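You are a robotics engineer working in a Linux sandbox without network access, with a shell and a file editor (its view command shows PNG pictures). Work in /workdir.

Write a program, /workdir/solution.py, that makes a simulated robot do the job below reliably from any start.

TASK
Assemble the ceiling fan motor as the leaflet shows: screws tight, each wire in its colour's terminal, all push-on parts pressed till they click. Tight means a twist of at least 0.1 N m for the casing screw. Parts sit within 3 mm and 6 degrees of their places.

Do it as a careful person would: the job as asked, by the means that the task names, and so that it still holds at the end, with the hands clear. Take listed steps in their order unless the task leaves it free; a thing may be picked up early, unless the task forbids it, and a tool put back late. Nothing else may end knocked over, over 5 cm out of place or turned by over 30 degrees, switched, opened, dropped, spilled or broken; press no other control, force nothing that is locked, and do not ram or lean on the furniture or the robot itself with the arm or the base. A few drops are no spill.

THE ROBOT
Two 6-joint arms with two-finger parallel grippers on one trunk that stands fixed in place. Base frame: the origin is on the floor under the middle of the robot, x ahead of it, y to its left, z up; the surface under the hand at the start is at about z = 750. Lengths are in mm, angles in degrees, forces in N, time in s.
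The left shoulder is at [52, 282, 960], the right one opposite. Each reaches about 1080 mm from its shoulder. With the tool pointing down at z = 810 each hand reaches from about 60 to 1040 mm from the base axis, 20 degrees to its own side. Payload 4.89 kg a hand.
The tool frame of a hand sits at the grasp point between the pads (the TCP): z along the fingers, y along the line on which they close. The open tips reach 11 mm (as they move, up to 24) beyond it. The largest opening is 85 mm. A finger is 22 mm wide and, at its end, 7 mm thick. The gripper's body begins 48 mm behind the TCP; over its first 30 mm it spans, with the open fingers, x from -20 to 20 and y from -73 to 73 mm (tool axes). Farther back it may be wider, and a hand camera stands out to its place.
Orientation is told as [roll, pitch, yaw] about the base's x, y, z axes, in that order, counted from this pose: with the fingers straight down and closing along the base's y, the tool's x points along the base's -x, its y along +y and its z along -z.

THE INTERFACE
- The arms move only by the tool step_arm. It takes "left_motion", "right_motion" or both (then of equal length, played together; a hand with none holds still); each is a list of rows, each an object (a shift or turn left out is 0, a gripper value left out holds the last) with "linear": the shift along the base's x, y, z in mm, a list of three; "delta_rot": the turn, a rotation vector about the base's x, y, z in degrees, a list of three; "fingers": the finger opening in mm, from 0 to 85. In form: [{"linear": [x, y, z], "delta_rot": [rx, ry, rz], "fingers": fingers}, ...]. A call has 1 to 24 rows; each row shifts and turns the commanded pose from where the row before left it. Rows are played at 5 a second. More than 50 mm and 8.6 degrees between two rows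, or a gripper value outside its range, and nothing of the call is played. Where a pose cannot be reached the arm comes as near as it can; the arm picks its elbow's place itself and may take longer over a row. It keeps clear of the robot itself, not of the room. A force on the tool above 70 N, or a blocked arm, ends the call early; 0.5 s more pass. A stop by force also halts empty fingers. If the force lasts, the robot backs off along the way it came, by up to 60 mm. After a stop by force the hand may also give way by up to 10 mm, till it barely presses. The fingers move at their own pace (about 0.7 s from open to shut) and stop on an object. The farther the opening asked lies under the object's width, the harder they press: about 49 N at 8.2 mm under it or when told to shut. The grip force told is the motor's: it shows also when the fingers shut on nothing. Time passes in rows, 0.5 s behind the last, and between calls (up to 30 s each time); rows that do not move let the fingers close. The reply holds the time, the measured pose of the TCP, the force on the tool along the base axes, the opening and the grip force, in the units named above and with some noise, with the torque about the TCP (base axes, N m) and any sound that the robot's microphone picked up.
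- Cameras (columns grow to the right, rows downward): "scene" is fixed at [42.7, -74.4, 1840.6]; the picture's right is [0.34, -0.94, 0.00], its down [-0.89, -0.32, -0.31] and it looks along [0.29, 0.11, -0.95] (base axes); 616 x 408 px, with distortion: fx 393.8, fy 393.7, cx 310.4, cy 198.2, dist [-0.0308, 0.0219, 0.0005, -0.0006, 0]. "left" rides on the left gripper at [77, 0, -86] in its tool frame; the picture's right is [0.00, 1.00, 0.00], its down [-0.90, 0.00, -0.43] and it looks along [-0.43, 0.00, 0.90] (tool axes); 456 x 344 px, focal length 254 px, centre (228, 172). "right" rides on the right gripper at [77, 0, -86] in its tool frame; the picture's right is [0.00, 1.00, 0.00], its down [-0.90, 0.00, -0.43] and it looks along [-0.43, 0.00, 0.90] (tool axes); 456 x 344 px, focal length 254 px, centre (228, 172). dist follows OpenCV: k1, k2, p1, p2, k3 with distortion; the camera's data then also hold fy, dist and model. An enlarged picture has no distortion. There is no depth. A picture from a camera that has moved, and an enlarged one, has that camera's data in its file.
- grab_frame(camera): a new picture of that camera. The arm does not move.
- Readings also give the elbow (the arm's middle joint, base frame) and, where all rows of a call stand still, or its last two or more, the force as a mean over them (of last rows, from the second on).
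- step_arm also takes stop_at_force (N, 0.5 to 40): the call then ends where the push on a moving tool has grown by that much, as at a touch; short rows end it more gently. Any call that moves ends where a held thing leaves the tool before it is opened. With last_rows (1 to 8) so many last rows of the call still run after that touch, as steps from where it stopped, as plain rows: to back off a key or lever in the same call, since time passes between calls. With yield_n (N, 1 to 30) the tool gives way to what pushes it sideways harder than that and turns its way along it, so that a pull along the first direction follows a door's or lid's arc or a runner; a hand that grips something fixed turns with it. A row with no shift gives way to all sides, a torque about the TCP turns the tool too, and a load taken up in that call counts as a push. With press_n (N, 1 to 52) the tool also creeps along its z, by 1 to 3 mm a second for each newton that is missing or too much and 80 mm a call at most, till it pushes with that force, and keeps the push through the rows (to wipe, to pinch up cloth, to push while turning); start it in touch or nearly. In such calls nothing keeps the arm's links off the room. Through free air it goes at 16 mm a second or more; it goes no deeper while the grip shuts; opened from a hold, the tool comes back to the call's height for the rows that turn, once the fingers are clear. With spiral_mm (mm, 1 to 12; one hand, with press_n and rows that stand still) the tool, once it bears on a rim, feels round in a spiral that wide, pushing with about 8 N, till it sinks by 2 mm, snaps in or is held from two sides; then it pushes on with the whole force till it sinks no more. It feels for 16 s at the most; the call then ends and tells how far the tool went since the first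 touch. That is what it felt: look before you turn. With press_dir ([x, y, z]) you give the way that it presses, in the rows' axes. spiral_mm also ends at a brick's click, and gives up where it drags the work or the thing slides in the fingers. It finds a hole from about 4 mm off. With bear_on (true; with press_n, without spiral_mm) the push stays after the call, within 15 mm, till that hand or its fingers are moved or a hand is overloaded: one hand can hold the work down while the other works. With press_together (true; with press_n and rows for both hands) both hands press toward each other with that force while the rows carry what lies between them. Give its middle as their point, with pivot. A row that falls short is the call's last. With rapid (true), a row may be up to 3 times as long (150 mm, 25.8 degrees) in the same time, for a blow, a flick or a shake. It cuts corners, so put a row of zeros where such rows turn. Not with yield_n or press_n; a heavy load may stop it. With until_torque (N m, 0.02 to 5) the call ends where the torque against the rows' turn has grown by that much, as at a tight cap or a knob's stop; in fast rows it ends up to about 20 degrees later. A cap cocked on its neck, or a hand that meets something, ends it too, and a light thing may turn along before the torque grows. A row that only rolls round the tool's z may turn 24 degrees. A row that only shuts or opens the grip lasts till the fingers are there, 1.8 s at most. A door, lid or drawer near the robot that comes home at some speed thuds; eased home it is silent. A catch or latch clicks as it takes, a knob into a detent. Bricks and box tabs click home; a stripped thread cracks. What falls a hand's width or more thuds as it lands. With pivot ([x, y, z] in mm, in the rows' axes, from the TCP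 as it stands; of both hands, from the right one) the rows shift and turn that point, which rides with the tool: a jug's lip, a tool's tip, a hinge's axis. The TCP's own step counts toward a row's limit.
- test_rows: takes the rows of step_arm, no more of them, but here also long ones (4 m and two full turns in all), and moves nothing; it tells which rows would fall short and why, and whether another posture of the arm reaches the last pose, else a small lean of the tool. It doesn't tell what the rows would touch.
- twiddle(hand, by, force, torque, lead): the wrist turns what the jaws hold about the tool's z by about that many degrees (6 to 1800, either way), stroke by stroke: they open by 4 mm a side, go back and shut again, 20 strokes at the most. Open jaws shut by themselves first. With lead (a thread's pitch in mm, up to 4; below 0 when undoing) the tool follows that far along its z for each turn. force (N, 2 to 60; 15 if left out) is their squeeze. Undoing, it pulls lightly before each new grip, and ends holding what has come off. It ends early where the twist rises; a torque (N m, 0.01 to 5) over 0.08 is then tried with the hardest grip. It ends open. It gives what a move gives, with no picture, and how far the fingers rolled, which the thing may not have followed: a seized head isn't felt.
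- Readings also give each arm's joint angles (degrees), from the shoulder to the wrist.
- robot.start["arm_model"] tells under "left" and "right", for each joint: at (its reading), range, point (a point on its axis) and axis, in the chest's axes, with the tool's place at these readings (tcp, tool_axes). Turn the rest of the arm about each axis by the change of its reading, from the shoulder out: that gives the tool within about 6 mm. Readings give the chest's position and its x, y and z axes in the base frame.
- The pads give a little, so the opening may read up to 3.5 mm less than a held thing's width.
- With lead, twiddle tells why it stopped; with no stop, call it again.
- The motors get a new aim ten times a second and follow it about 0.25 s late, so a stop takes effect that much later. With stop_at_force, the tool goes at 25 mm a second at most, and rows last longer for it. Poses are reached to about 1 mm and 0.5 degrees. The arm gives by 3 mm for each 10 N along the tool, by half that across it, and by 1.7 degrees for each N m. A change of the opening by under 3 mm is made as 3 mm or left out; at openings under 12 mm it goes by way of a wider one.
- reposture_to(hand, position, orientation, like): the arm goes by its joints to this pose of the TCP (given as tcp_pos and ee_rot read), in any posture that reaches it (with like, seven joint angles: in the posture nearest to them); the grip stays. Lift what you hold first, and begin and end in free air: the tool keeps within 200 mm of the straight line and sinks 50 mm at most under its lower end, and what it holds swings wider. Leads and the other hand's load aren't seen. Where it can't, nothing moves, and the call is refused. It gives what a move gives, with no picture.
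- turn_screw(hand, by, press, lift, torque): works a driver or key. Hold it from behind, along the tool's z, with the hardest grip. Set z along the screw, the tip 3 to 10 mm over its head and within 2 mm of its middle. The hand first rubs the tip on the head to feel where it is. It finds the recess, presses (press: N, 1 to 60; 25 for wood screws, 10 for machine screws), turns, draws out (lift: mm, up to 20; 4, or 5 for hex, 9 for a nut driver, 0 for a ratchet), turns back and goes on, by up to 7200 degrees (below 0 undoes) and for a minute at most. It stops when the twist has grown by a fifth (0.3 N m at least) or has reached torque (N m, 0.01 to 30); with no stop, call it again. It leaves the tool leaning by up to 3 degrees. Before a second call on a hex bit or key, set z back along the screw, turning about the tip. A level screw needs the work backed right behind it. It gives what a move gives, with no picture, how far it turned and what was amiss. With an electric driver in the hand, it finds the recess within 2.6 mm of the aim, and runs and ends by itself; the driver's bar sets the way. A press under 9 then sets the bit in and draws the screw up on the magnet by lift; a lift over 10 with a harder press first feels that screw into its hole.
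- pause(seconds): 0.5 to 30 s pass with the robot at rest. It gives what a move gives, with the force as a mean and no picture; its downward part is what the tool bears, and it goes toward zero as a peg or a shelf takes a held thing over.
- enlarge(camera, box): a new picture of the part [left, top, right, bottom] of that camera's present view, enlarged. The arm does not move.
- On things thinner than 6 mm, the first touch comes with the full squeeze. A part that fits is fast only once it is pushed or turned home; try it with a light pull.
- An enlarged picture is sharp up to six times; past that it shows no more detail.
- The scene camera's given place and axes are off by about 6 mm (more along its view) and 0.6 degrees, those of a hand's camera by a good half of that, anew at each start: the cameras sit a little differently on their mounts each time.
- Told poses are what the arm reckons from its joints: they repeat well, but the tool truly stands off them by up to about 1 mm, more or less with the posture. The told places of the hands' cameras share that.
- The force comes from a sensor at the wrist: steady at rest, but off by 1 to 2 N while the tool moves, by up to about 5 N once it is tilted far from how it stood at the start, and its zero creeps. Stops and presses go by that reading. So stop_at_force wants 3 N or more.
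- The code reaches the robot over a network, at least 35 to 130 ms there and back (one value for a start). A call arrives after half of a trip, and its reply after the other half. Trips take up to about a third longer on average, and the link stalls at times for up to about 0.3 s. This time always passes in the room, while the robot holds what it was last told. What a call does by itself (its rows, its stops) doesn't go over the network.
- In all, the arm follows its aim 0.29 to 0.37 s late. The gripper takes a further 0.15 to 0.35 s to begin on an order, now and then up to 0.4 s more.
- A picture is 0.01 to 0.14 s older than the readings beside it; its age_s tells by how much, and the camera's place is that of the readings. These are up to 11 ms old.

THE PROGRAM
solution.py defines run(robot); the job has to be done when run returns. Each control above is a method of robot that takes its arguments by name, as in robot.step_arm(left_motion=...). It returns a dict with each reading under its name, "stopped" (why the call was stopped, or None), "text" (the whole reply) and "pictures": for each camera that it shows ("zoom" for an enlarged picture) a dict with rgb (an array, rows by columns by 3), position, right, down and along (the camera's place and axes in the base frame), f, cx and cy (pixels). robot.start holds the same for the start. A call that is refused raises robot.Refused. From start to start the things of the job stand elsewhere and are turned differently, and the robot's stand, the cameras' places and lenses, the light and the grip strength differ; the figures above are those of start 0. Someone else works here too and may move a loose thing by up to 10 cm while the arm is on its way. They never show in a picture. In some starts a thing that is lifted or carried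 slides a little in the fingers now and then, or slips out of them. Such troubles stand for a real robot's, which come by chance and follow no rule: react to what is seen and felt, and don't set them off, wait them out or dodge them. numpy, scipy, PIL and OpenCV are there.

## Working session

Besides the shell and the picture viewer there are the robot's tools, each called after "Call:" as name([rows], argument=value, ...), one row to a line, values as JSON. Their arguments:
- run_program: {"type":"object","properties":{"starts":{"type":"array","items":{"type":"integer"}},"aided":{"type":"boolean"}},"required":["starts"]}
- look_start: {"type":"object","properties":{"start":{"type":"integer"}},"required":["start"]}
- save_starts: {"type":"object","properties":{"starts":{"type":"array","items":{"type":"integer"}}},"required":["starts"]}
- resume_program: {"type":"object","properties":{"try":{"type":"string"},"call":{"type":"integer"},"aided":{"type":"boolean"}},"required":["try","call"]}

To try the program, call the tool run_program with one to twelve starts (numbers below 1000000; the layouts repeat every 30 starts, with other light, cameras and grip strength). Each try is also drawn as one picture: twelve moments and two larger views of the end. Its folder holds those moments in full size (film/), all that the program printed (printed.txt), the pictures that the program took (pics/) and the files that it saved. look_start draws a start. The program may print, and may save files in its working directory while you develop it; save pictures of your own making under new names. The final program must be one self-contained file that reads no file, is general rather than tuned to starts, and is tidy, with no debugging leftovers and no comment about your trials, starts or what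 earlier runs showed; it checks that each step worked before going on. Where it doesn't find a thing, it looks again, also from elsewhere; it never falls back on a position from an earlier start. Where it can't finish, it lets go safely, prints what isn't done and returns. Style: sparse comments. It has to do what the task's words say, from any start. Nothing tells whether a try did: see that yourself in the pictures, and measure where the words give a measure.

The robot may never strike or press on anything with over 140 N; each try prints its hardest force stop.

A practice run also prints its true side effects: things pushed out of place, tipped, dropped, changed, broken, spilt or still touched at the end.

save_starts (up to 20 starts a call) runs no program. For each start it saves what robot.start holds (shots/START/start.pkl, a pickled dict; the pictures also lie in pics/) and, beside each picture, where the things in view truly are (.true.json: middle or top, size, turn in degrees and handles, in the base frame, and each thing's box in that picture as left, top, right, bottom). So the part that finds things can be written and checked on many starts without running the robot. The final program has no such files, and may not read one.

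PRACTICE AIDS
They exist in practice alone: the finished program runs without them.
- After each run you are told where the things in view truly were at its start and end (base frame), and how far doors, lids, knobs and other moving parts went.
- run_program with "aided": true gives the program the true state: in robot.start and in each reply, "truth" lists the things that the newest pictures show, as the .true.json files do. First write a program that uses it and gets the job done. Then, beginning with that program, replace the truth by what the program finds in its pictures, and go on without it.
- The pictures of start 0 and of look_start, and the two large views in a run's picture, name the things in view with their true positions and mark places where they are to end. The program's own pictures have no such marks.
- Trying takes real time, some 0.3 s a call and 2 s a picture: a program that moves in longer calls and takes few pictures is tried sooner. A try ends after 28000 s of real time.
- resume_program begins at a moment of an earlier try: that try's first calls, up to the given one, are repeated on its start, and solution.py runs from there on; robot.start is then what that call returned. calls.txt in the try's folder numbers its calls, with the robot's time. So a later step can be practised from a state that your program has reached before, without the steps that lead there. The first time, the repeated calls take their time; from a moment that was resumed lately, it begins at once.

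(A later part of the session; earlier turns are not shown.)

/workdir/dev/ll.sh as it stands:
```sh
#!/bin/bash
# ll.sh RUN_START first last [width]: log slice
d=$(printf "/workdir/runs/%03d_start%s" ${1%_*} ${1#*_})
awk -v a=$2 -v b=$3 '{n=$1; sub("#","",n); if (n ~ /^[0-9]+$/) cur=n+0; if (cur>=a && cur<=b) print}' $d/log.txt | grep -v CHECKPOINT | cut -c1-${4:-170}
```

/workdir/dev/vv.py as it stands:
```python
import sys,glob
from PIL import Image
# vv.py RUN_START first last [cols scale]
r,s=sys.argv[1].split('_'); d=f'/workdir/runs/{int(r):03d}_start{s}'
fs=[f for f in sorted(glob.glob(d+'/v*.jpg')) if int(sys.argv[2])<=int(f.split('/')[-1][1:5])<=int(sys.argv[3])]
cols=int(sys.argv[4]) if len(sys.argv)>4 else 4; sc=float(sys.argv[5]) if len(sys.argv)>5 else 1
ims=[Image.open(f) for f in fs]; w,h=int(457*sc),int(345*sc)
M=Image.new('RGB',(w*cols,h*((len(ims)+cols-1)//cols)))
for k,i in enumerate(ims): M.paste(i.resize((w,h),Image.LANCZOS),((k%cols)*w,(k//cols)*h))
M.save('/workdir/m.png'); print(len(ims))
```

```bash
cd /workdir
dev/ll.sh 18_8 255 260 230; dev/ll.sh 18_8 395 399 250; grep -E '^#' runs/018_start1/log.txt | awk '{n=substr($1,2)+0} n>=275 && n<=380' | cut -c1-150; grep ' test ' runs/018_start1/log.txt | awk '$1>300 && $1<371' | sed -E 's/(left|right) hand would fall short: //; s/; (another|no clear).*//' | cut -c1-130 | awk 'NR%4==0'
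```

```text
  255 L6 stop_at_force=8 p[464.2,9.4,846.4] r[-0.3,0.2,-24.0] F[-0.3,-0.7,-2.9] T[0.11,-0.05,0.0] op42.7 
#255 t377 insert False -2.53 [463.7,9.9,848.9]
  256 L4 press_n=15 p[464.2,9.3,846.3] r[-0.3,0.1,-24.0] F[-0.4,0.5,10.3] T[0.17,-0.02,-0.08] op42.7 
  257 L4 press_n=28 p[464.2,9.2,846.1] r[-0.2,-0.1,-23.9] F[-4.1,3.7,25.1] T[0.2,0.0,0.09] op42.7 
  258 L4 press_n=38 p[464.9,8.6,841.4] r[-0.1,-0.2,-23.7] F[-2.0,2.6,28.3] T[0.39,0.05,0.21] op42.3 
  259 L4 press_n=2 p[464.8,7.9,841.6] r[-0.3,0.0,-23.8] F[-3.6,-2.2,-0.7] T[0.24,-0.03,0.01] op42.3 stops so far: 1, the hardest at 70 N stopped in row 1 (left hand): the force on the tool passed its limit at 70 N (the readings ar
#259 t383 pushed False -7.33
  260 L1  f=50 p[464.8,7.9,841.7] r[-0.3,-0.1,-23.8] F[-0.2,-0.8,0.0] T[0.11,-0.03,-0.02] op50.8 stops so far: 1, the hardest at 70 N
  395 R2  p[338.6,-298.8,820.8] r[-0.1,-0.1,-64.8] F[0.7,-0.1,-0.5] T[0.02,0.11,0.01] op38.8 stops so far: 1, the hardest at 70 N
  396 R18 stop_at_force=5.0 p[338.4,-298.4,784.9] r[0.2,0.3,-64.3] F[0.0,-0.4,0.3] T[0.04,0.01,0.04] op38.8 stops so far: 1, the hardest at 70 N
  397 R1  f=0 p[338.3,-298.3,785.6] r[0.2,0.3,-64.3] F[-3.7,0.2,13.4] T[-0.17,0.14,-0.03] op26.2 stops so far: 1, the hardest at 70 N
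  398 R1  p[338.0,-298.2,786.0] r[-0.1,0.3,-64.3] F[-0.3,0.1,-0.1] T[-0.02,0.03,0.02] op26.2 stops so far: 2, the hardest at 71 N stopped in row 1 (right hand): the force on the tool passed its limit at 71 N (the readings are from after the stop); th
  399 R5  p[338.3,-298.0,810.4] r[0.2,0.4,-64.3] F[0.3,-0.4,-0.7] T[0.08,0.06,0.01] op26.2 stops so far: 2, the hardest at 71 N
#279 t399 measure screw hole <502.0,10.0,792.5 t0.0 b0 y0.0> <502.3,10.8,793.3 t2.1 b79 y-0.0> 0.78
#286 t412 inspect screw left <230.1,73.7,766.8 t80.2 b108 y101.4> 0.69
#288 t419 pick screw left <228.0,80.3,787.7 t180.0 b0 y107.7> 11.00 17.00 117.66
#307 t453 inspect screw left <454.1,209.8,766.2 t84.4 b-91 y-96.7> 0.77
#308 t453 pick screw left <454.4,219.3,787.6 t180.0 b0 y-91.5> 5.70 17.70 2.95
#315 t468 in hand screw <9.5,0.8,21.4 t95.5 b0 y175.1> <9.1,-0.3,20.1 t97.0 b0 y174.9> 0.82
#315 t468 handover <455.6,218.1,896.3 t43.4 b-90 y-95.4> <451.5,198.0,917.5 t136.6 b90 y179.8>
#327 t493 in hand screw <-4.0,-0.5,29.2 t179.8 b31 y-32.6> <-4.1,-0.8,28.9 t178.6 b114 y132.6> 0.81
#330 t501 insert False -0.58 [506.5,9.5,827.8]
#332 t504 pushed False -2.48
#340 t516 measure screw <502.3,10.8,800.9 t0.0 b0 y0.0> <502.2,9.0,793.9 t1.2 b110 y-0.0> 0.66
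#340 t516 CHECKPOINT screw
#346 t524 measure screw hole <371.5,85.4,792.5 t0.0 b0 y0.0> <371.3,85.3,793.6 t1.7 b-156 y-0.0> 0.76
#365 t539 inspect screw left <200.6,-225.6,754.2 t81.8 b85 y89.2> 0.60
#370 t549 TROUBLE there is no way to grip the screw
  350 test r row 7, 8 (row 7: the arm would meet the robot's body; short by 3.0 mm and 0.0 degrees
  354 test r row 7, 8 (row 7: the arm would meet the robot's body; short by 6.0 mm and 0.0 degrees
  359 test l row 10 (row 10: the arm would meet the other arm; short by 20.0 mm and 0.0 degrees
```

```bash
cd /workdir && dev/ll.sh 18_1 347 371 260 | grep -v 'f=85' | sed -E 's/(left|right) hand would fall short: //; s/head pan.*//' | awk 'NR>8'; python3 dev/vv.py 18_1 286 365 6 0.68
```

```text
  355 test r row 2, 3, 4, 5, 6, 7, 8, 9, 10, 11 (row 2: joint 6 at its end (1 is at the shoulder); short by 42.0 mm and 21.0 degrees; 
  356 R19  p[428.5,-359.9,1439.3] r[0.3,0.1,0.0] F[-0.5,0.5,0.1] T[-0.05,-0.04,-0.01] op84.8 
  357 test l row 6, 7, 8, 9, 10 (row 6: the arm would meet the other arm; short by 35.0 mm and 0.0 degrees; another posture of the arm 
  358 test l row 5, 6, 7, 8, 9, 10, 11 (row 5: the arm would meet the other arm; short by 8.0 mm and 0.0 degrees; another posture of th
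  359 test l row 10 (row 10: the arm would meet the other arm; short by 20.0 mm and 0.0 degrees; another posture of the arm reaches the
  362 L6  p[205.7,-144.7,854.2] r[0.0,0.0,90.0] F[-0.4,0.1,0.9] T[-0.02,-0.06,0.01] op85.3 
#365 t539 inspect screw left <200.6,-225.6,754.2 t81.8 b85 y89.2> 0.60
   truth casing screw [290,238,766] z[758,774] tilt 79 yaw 137
   truth casing screw [200,-226,754] z[745,763] tilt 79 yaw -174
   truth casing screw [502,10,796] z[786,806] tilt 0 yaw -113
  366 L24  p[206.1,-210.4,845.4] r[0.0,0.0,90.0] F[-0.2,0.1,0.2] T[-0.01,-0.05,-0.01] op85.3 left hand out of reach, approached as far as the arm can: row 1 (row 1: the arm would meet the other arm; short by 24.0 mm and 0.0 degrees) 
  367 L1  p[206.7,-174.3,869.7] r[0.0,0.0,84.7] F[-0.6,-0.3,0.2] T[0.05,-0.11,-0.01] op85.3 
  368 test l row 1, 2, 3, 4, 5, 6, 7 (row 1: the arm would meet the other arm; short by 33.0 mm and 36.0 degrees; another posture of th
  369 L23  p[430.6,359.4,1440.6] r[-0.1,-0.1,-0.1] F[-0.5,-0.3,0.3] T[0.05,-0.1,0.0] op85.3 
  370 test r row 2, 3, 4, 5 (row 2: the arm would meet the robot's body; short by 35.0 mm and 0.0 degrees; another posture of the arm 
#370 t549 TROUBLE there is no way to grip the screw
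  371 test r row 6, 7, 8, 9 (row 6: the arm would meet the robot's body; short by 7.0 mm and 0.0 degrees; another posture of the arm r
12
```

View /workdir/m.png

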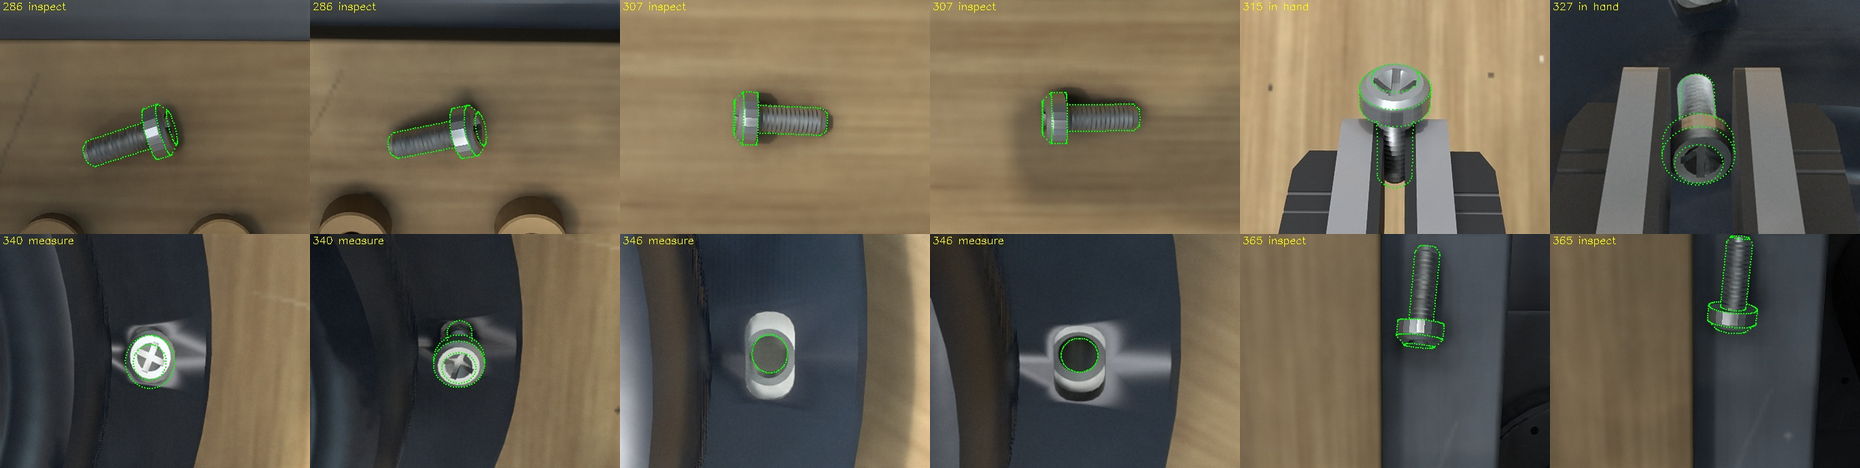

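```bash
cd /workdir; wc -l dev/*.py
```

```text
   147 dev/arm.py
   189 dev/bench.py
    14 dev/build.py
   373 dev/core.py
    23 dev/d17.py
     9 dev/data.py
    80 dev/dbg.py
    15 dev/e1.py
    33 dev/e2.py
    53 dev/e3.py
    12 dev/e4.py
    77 dev/e5.py
     8 dev/e6.py
    36 dev/e7.py
    80 dev/geo.py
    69 dev/job.py
    35 dev/lib0.py
   191 dev/parts.py
    48 dev/setup.py
    26 dev/t1.py
    31 dev/t2.py
     9 dev/t3.py
    20 dev/t4.py
    18 dev/t5.py
    19 dev/t6.py
    23 dev/t7.py
    23 dev/t8.py
    30 dev/util.py
    10 dev/vv.py
   290 dev/work.py
    45 dev/x1.py
    53 dev/x2.py
  2089 total
```

```bash
cd /workdir; cat dev/core.py
```

```text
from dataclasses import dataclass
from typing import Callable

import cv2
import numpy as np
from scipy.optimize import least_squares
from scipy.spatial.transform import Rotation

UP = np.array([0.0, 0.0, 1.0])
DOWNWARD = np.diag([-1.0, 1.0, -1.0])

# Bounds on the logarithms of red over green, blue over green, and brightness against the picture's.
COLOURS = {
    "red": ((0.35, 9), (-0.35, 9), (-9, 9)),
    "blue": ((-9, 0), (0.24, 9), (-9, 9)),
    "brass": ((-0.2, 0.4), (-9, -0.12), (-9, 9)),
    "copper": ((0.3, 9), (-9, -0.25), (-9, 9)),
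    "grey": ((-0.15, 0.13), (-0.18, 0.2), (-1.0, 9)),
    "black": ((-0.25, 0.25), (-0.3, 0.25), (-9, -0.4)),
}


def vec(*values):
    return np.array(values, float)


def unit(v):
    return np.asarray(v, float) / np.linalg.norm(v)


def turn(rotvec):
    return Rotation.from_rotvec(np.radians(rotvec)).as_matrix()


def turn_y(deg):
    return turn([0, deg, 0])


def turn_z(deg):
    return turn([0, 0, deg])


def rotvec(matrix):
    return np.degrees(Rotation.from_matrix(matrix).as_rotvec())


def turn_onto(a, b):
    """The smallest rotation that takes direction a to direction b."""
    axis = np.cross(unit(a), unit(b))
    size = np.linalg.norm(axis)
    return turn(axis / max(size, 1e-9) * np.degrees(np.arctan2(size, unit(a) @ unit(b))))


def wrap(deg, period=360.0):
    return (deg + period / 2) % period - period / 2


def bearing(v):
    return float(np.degrees(np.arctan2(v[1], v[0])))


def heading(deg):
    return vec(np.cos(np.radians(deg)), np.sin(np.radians(deg)), 0)


def flat(v):
    return float(np.hypot(v[0], v[1]))


class View:
    """A picture with its camera; mount is the camera's correction (shift, turn) in its own axes."""

    def __init__(self, picture, mount=np.zeros(6), offset=np.zeros(3)):
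        self.rgb = np.asarray(picture["rgb"], np.float32)[..., :3]
        self.told = (np.array(picture["position"], float) + offset,
                     np.array([picture["right"], picture["down"], picture["along"]], float).T)
        self.f = float(picture["f"])
        self.centre = vec(picture["cx"], picture["cy"]) - 0.5
        self.size = vec(self.rgb.shape[1], self.rgb.shape[0])
        self.log = np.log(cv2.GaussianBlur(self.rgb, (0, 0), 0.8) + 12)
        self.eye = self.told[0] + self.told[1] @ mount[:3]
        self.axes = self.told[1] @ turn(mount[3:])
        self.cache = {}

    def rebase(self, frame):
        self.eye, self.axes = frame.local(self.eye), frame.axes.T @ self.axes
        return self

    def blurred(self, sigma):
        sigma = round(2 * sigma) / 2
        if sigma not in self.cache:
            self.cache[sigma] = cv2.GaussianBlur(self.log, (0, 0), sigma) if sigma > 0.9 else self.log
        return self.cache[sigma]

    def mask(self, colour):
        if colour not in self.cache:
            red, green, blue = np.moveaxis(self.log, 2, 0)
            tones = np.dstack([red - green, blue - green, green - np.percentile(green, 65)])
            low, high = np.array(COLOURS[colour]).T
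            self.cache[colour] = np.all((tones > low) & (tones < high), axis=2).astype(np.float32)
        return self.cache[colour]

    def project(self, points):
        local = (np.asarray(points, float) - self.eye) @ self.axes
        return self.f * local[..., :2] / np.maximum(local[..., 2:], 1.0) + self.centre

    def ray(self, pixel):
        return unit(self.axes @ np.append((np.asarray(pixel) - self.centre) / self.f, 1))

    def on_level(self, pixel, z):
        ray = self.ray(pixel)
        return self.eye + ray * (z - self.eye[2]) / ray[2]

    def scale(self, point):
        return self.f / np.linalg.norm(point - self.eye)

    def inside(self, pixels, margin=2):
        return np.all((pixels >= margin) & (pixels <= self.size - 1 - margin), axis=-1)

    def sample(self, image, pixels):
        grid = np.asarray(pixels, np.float32)
        grid = grid[None] if grid.ndim == 2 else grid
        out = cv2.remap(image, grid[..., 0], grid[..., 1], cv2.INTER_LINEAR, borderMode=cv2.BORDER_REPLICATE)
        return out[0] if np.ndim(pixels) == 2 else out


class Pose:
    def __init__(self, at, axes=np.eye(3)):
        self.at, self.axes = np.array(at, float), np.array(axes, float)

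    @property
    def axis(self):
        return self.axes[:, 2]

    @property
    def tilt(self):
        return float(np.degrees(np.arccos(np.clip(self.axes[2, 2], -1, 1))))

    @property
    def yaw(self):
        return bearing((turn_onto(self.axis, UP) @ self.axes)[:, 0])

    def point(self, *local):
        return self.at + self.axes @ vec(*local)

    def local(self, point):
        return self.axes.T @ (point - self.at)

    def edges(self, edges):
        return np.hstack([edges[:, :3] @ self.axes.T + self.at, edges[:, 3:] @ self.axes.T])

    def shifted(self, shift):
        return Pose(self.at + shift, self.axes)

    def nudged(self, change):
        return Pose(self.at + change[:3], turn(change[3:]) @ self.axes)

    def inverse(self):
        return Pose(-self.axes.T @ self.at, self.axes.T)

    def __matmul__(self, other):
        return Pose(self.point(*other.at), self.axes @ other.axes)


# A shape maps the eye's place to the edges seen from there: rows of point and tangent, in the part's axes.

def rim(radius, z=0.0, count=60, arc=(0, 360), at=(0, 0)):
    a = np.radians(arc[0] + (np.arange(count) + 0.5) * (arc[1] - arc[0]) / count)
    c, s, zero = np.cos(a), np.sin(a), np.zeros(count)
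    return np.stack([at[0] + radius * c, at[1] + radius * s, z + zero, -s, c, zero], 1)


def line(a, b, count=12):
    a, b = np.asarray(a, float), np.asarray(b, float)
    t = (np.arange(count)[:, None] + 0.5) / count
    return np.hstack([a + t * (b - a), np.tile(unit(b - a), (count, 1))])


def turned(*corners, step=1.0, bands=()):
    """A solid of revolution from its (radius, z) corners, top first; bands are heights where its colour changes."""
    r, z = np.array([(0, corners[0][1]), *corners, (0, corners[-1][1])], float).T
    dr, dz = np.diff(r), np.diff(z)
    sharp = np.abs(wrap(np.degrees(np.diff(np.arctan2(dz, dr))))) > 40
    circles = [rim(radius, height, int(np.ceil(6.3 * radius / step))) for radius, height in corners]
    strides = np.geomspace(0.4, 1.5 * (z[0] - z[-1]), 16)[:, None, None]

    def facing(points, i, eye):
        sight = eye - points
        outward = (sight[:, :2] * points[:, :2]).sum(1) / np.linalg.norm(points[:, :2], axis=1)
        return dr[i] * sight[:, 2] - dz[i] * outward > 0

    def shape(eye):
        edges = []
        for i, circle in enumerate(circles):
            above, below = facing(circle[:, :3], i, eye), facing(circle[:, :3], i + 1, eye)
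            edges.append(circle[above | below if sharp[i] or z[i + 1] in bands else above ^ below])
        for i in np.flatnonzero(dz):
            cosine = (r[i] + dr[i] / dz[i] * (eye[2] - z[i])) / max(flat(eye), 1e-6)
            for side in (-1, 1) if abs(cosine) < 1 else ():
                spoke = heading(bearing(eye) + side * np.degrees(np.arccos(cosine)))
                ends = [r[k] * spoke + z[k] * UP for k in (i, i + 1)]
                edges.append(line(*ends, int(np.ceil(-dz[i] / step * flat(eye) / np.linalg.norm(eye)))))
        edges = np.vstack(edges)
        sight = eye - edges[:, :3]
        along = edges[:, :3] + strides * sight / np.linalg.norm(sight, axis=1, keepdims=True)
        buried = np.linalg.norm(along[..., :2], axis=2) < np.interp(-along[..., 2], -z, r, 0, 0) - 0.15
        return edges[~buried.any(0)]

    return shape


def fixed(*pieces):
    edges = np.vstack(pieces)
    return lambda eye: edges


def rims(*circles):
    return fixed(*[rim(radius, z) for radius, z in circles])


def joined(*shapes):
    return lambda eye: np.vstack([shape(eye) for shape in shapes])


def thrice(*pieces):
    return fixed(*[Pose(np.zeros(3), turn_z(angle)).edges(np.vstack(pieces)) for angle in (0, 120, 240)])


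def trace(view, edges):
    pixels = view.project(edges[:, :3])
    along = view.project(edges[:, :3] + 0.05 * edges[:, 3:]) - pixels
    along /= np.linalg.norm(along, axis=1, keepdims=True) + 1e-12
    return pixels, np.stack([along[:, 1], -along[:, 0]], 1)


def nearest_edges(view, edges, reach):
    """For each model point, the picture's edge within reach (pixels) across it, and how clear it is."""
    pixels, normals = trace(view, edges)
    offsets = np.arange(-np.ceil(reach) - 1.5, np.ceil(reach) + 1.6, 0.5)
    strip = view.sample(view.log, pixels[:, None] + offsets[None, :, None] * normals[:, None])
    slope = np.linalg.norm(strip[:, 2:] - strip[:, :-2], axis=2)
    offsets = offsets[1:-1]
    peak = (slope[:, 1:-1] >= slope[:, :-2]) & (slope[:, 1:-1] >= slope[:, 2:])
    merit = peak * np.sqrt(slope[:, 1:-1]) * np.exp(-(offsets[1:-1] / reach) ** 2)
    rows, best = np.arange(len(pixels)), merit.argmax(1) + 1
    before, at, after = slope[rows, best - 1], slope[rows, best], slope[rows, best + 1]
    shift = np.clip(0.25 * (after - before) / np.maximum(2 * at - before - after, 1e-6), -0.5, 0.5)
    weight = at ** 2 / (at ** 2 + 0.03 ** 2) * (merit.max(1) > 0) * view.inside(pixels)
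    return pixels + (offsets[best] + shift)[:, None] * normals, normals, weight


def fit_pose(shape, guess, views, spread, reaches, start=np.zeros(6)):
    """Moves the shape onto the views' edges; spread is the trust in the guess (mm, degrees, base axes).
    Returns the pose and, for the worst view, the share of the shape's edges that were met."""
    change, spread = np.array(start), np.asarray(spread, float)
    for reach in reaches:
        pose = guess.nudged(change)
        seen = []
        for view in views:
            edges, scale = shape(pose.local(view.eye)), view.scale(pose.at)
            window = max(2.0, reach * scale)
            seen.append((view, edges, scale, window, *nearest_edges(view, pose.edges(edges), window)))

        def misses(trial):
            moved = guess.nudged(trial)
            return [((view.project(edges[:, :3] @ moved.axes.T + moved.at) - at) * normal).sum(1) / (0.3 * window)
                    for view, edges, _, window, at, normal, _ in seen]

        clarity = np.concatenate([entry[-1] for entry in seen])
        for _ in range(4):
            miss = np.concatenate(misses(change))
            slopes = np.stack([(np.concatenate(misses(change + 0.01 * e)) - miss) / 0.01 for e in np.eye(6)], 1)
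            weighted = slopes.T * (0.25 * clarity / (1 + miss ** 2))
            change -= np.linalg.solve(weighted @ slopes + np.diag(spread ** -2), weighted @ miss + change / spread ** 2)
    shares = [np.mean(weight * (np.abs(miss) * 0.3 * window < max(0.9, 0.3 * scale)))
              for miss, (_, _, scale, window, _, _, weight) in zip(misses(change), seen)]
    return guess.nudged(change), float(min(shares))


def edge_field(log, faint=0.04, pool=0.0):
    """The edges' doubled direction as two pictures, about 1 long where an edge is clear."""
    gx, gy = [cv2.Sobel(log, cv2.CV_32F, dx, 1 - dx, scale=0.125) for dx in (1, 0)]
    xx, yy, xy = [cv2.GaussianBlur(w.sum(2), (0, 0), pool) if pool else w.sum(2) for w in (gx * gx, gy * gy, gx * gy)]
    return [wave / (xx + yy + np.float32(faint ** 2)) for wave in (xx - yy, 2 * xy)]


def likely_changes(shape, guess, view, spread, blur, count=12000):
    """The few changes of the pose, out of many scattered by spread, that suit the view's edges best."""
    edges = guess.edges(shape(guess.local(view.eye)))
    edges = edges[np.linspace(0, len(edges) - 1, 120).astype(int)]
    angle = 2 * np.arctan2(*trace(view, edges)[1].T[::-1])
    draws = np.random.default_rng(0).standard_t(4, (count, 6))
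    changes = draws * spread
    turns = Rotation.from_rotvec(changes[:, 3:], degrees=True).as_matrix()
    pixels = view.project((edges[:, :3] - guess.at) @ turns.transpose(0, 2, 1) + guess.at + changes[:, None, :3])
    cosine, sine = [view.sample(wave, pixels) for wave in edge_field(view.blurred(blur * view.scale(guess.at)))]
    score = (cosine * np.cos(angle) + sine * np.sin(angle)).mean(1) - 0.01 * np.log1p(draws ** 2).sum(1)
    best = []
    for i in np.argsort(-score)[:600]:
        if all(np.abs(pixels[i] - pixels[k]).mean() > 0.6 * blur * view.scale(guess.at) for k in best):
            best.append(i)
    return changes[best[:12]]


class Sheet:
    """A view redrawn on the xy plane of a pose, half (mm) to each side, for matching a part by edge direction."""

    def __init__(self, view, part, plane, half, grain):
        self.view, self.part, self.plane, self.grain = view, part, plane, grain
        self.middle = int(np.ceil((half + 1.2 * part.extent) / grain))
        pixels, scale = self.grid(1), view.scale(plane.at)
        valid = view.inside(pixels, 3)
        self.field = [wave * valid for wave in edge_field(view.sample(view.blurred(0.5 * grain * scale), pixels))]
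        self.coloured = view.sample(view.mask(part.colour), pixels) * valid if part.colour else None
        self.distance = grain * np.hypot(*(np.indices(valid.shape) - self.middle))
        self.ripples = None
        if part.texture and scale > 4:
            detail = view.sample(view.log - view.blurred(0.3 * scale), self.grid(3))
            self.ripples = [wave[::3, ::3] * valid for wave in edge_field(detail, 0.008, 1.5 / grain)]

    def grid(self, fine):
        x, y = np.meshgrid(*[np.arange(-self.middle * fine, self.middle * fine + 1) * self.grain / fine] * 2)
        return self.view.project(self.plane.at + np.dstack([x, y]) @ self.plane.axes[:, :2].T)

    def spot(self, row, column):
        return self.plane.point((column - self.middle) * self.grain, (row - self.middle) * self.grain, 0)

    def cast(self, points):
        eye, local = self.plane.local(self.view.eye), (points - self.plane.at) @ self.plane.axes
        return (eye[:2] + (local[:, :2] - eye[:2]) * eye[2] / (eye[2] - local[:, 2:])) / self.grain

    @staticmethod
    def gather(image, cells, weights):
        size = int(np.abs(cells).max()) + 2
        stencil = np.zeros((2 * size + 1, 2 * size + 1), np.float32)
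        low, part = np.floor(cells).astype(int) + size, cells - np.floor(cells)
        for dx, dy in ((0, 0), (0, 1), (1, 0), (1, 1)):
            share = np.abs(1 - dx - part[:, 0]) * np.abs(1 - dy - part[:, 1]) / len(cells)
            np.add.at(stencil, (low[:, 1] + dy, low[:, 0] + dx), share * weights)
        return cv2.filter2D(image, -1, stencil, borderType=cv2.BORDER_CONSTANT)

    def agreement(self, field, edges):
        cells = self.cast(edges[:, :3])
        along = self.cast(edges[:, :3] + 0.05 * edges[:, 3:]) - cells
        angle = 2 * np.arctan2(along[:, 1], along[:, 0])
        return -self.gather(field[0], cells, np.cos(angle)) - self.gather(field[1], cells, np.sin(angle))

    def match(self, pose):
        """For each cell, how well the part fits when the pose is shifted from the plane's origin to that cell."""
        eye = pose.local(self.view.eye)
        score = self.agreement(self.field, pose.edges(self.part.shape(eye)))
        if self.ripples:
            share = 0.4 * np.clip(2 * flat(eye) / np.linalg.norm(eye) - 0.8, 0, 1)
            score += share * self.agreement(self.ripples, pose.edges(self.part.texture(eye)))
        if self.coloured is not None:
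            cover = self.gather(self.coloured, self.cast(pose.edges(self.part.flesh)[:, :3]), 1.0)
            score *= np.clip(0.2 + 1.3 * cover, 0, 1)
        return score

    def best(self, pose, radius):
        score = np.where(self.distance <= radius, self.match(pose), -1)
        return Pose(self.spot(*np.unravel_index(score.argmax(), score.shape)), pose.axes), float(score.max())


def search(part, guess, view, radius, grain, depths=(0.0,), turns=(0.0,), normal=UP):
    """The best match of the part within radius of the guess, trying shifts along the line of sight and turns."""
    sight = unit(guess.at - view.eye)
    hits = []
    for depth in depths:
        plane = Pose(guess.at + depth * sight, turn_onto(UP, normal))
        sheet = Sheet(view, part, plane, radius, grain)
        hits += [sheet.best(Pose(plane.at, turn(angle * normal) @ guess.axes), radius) for angle in turns]
    return max(hits, key=lambda hit: hit[1])
```

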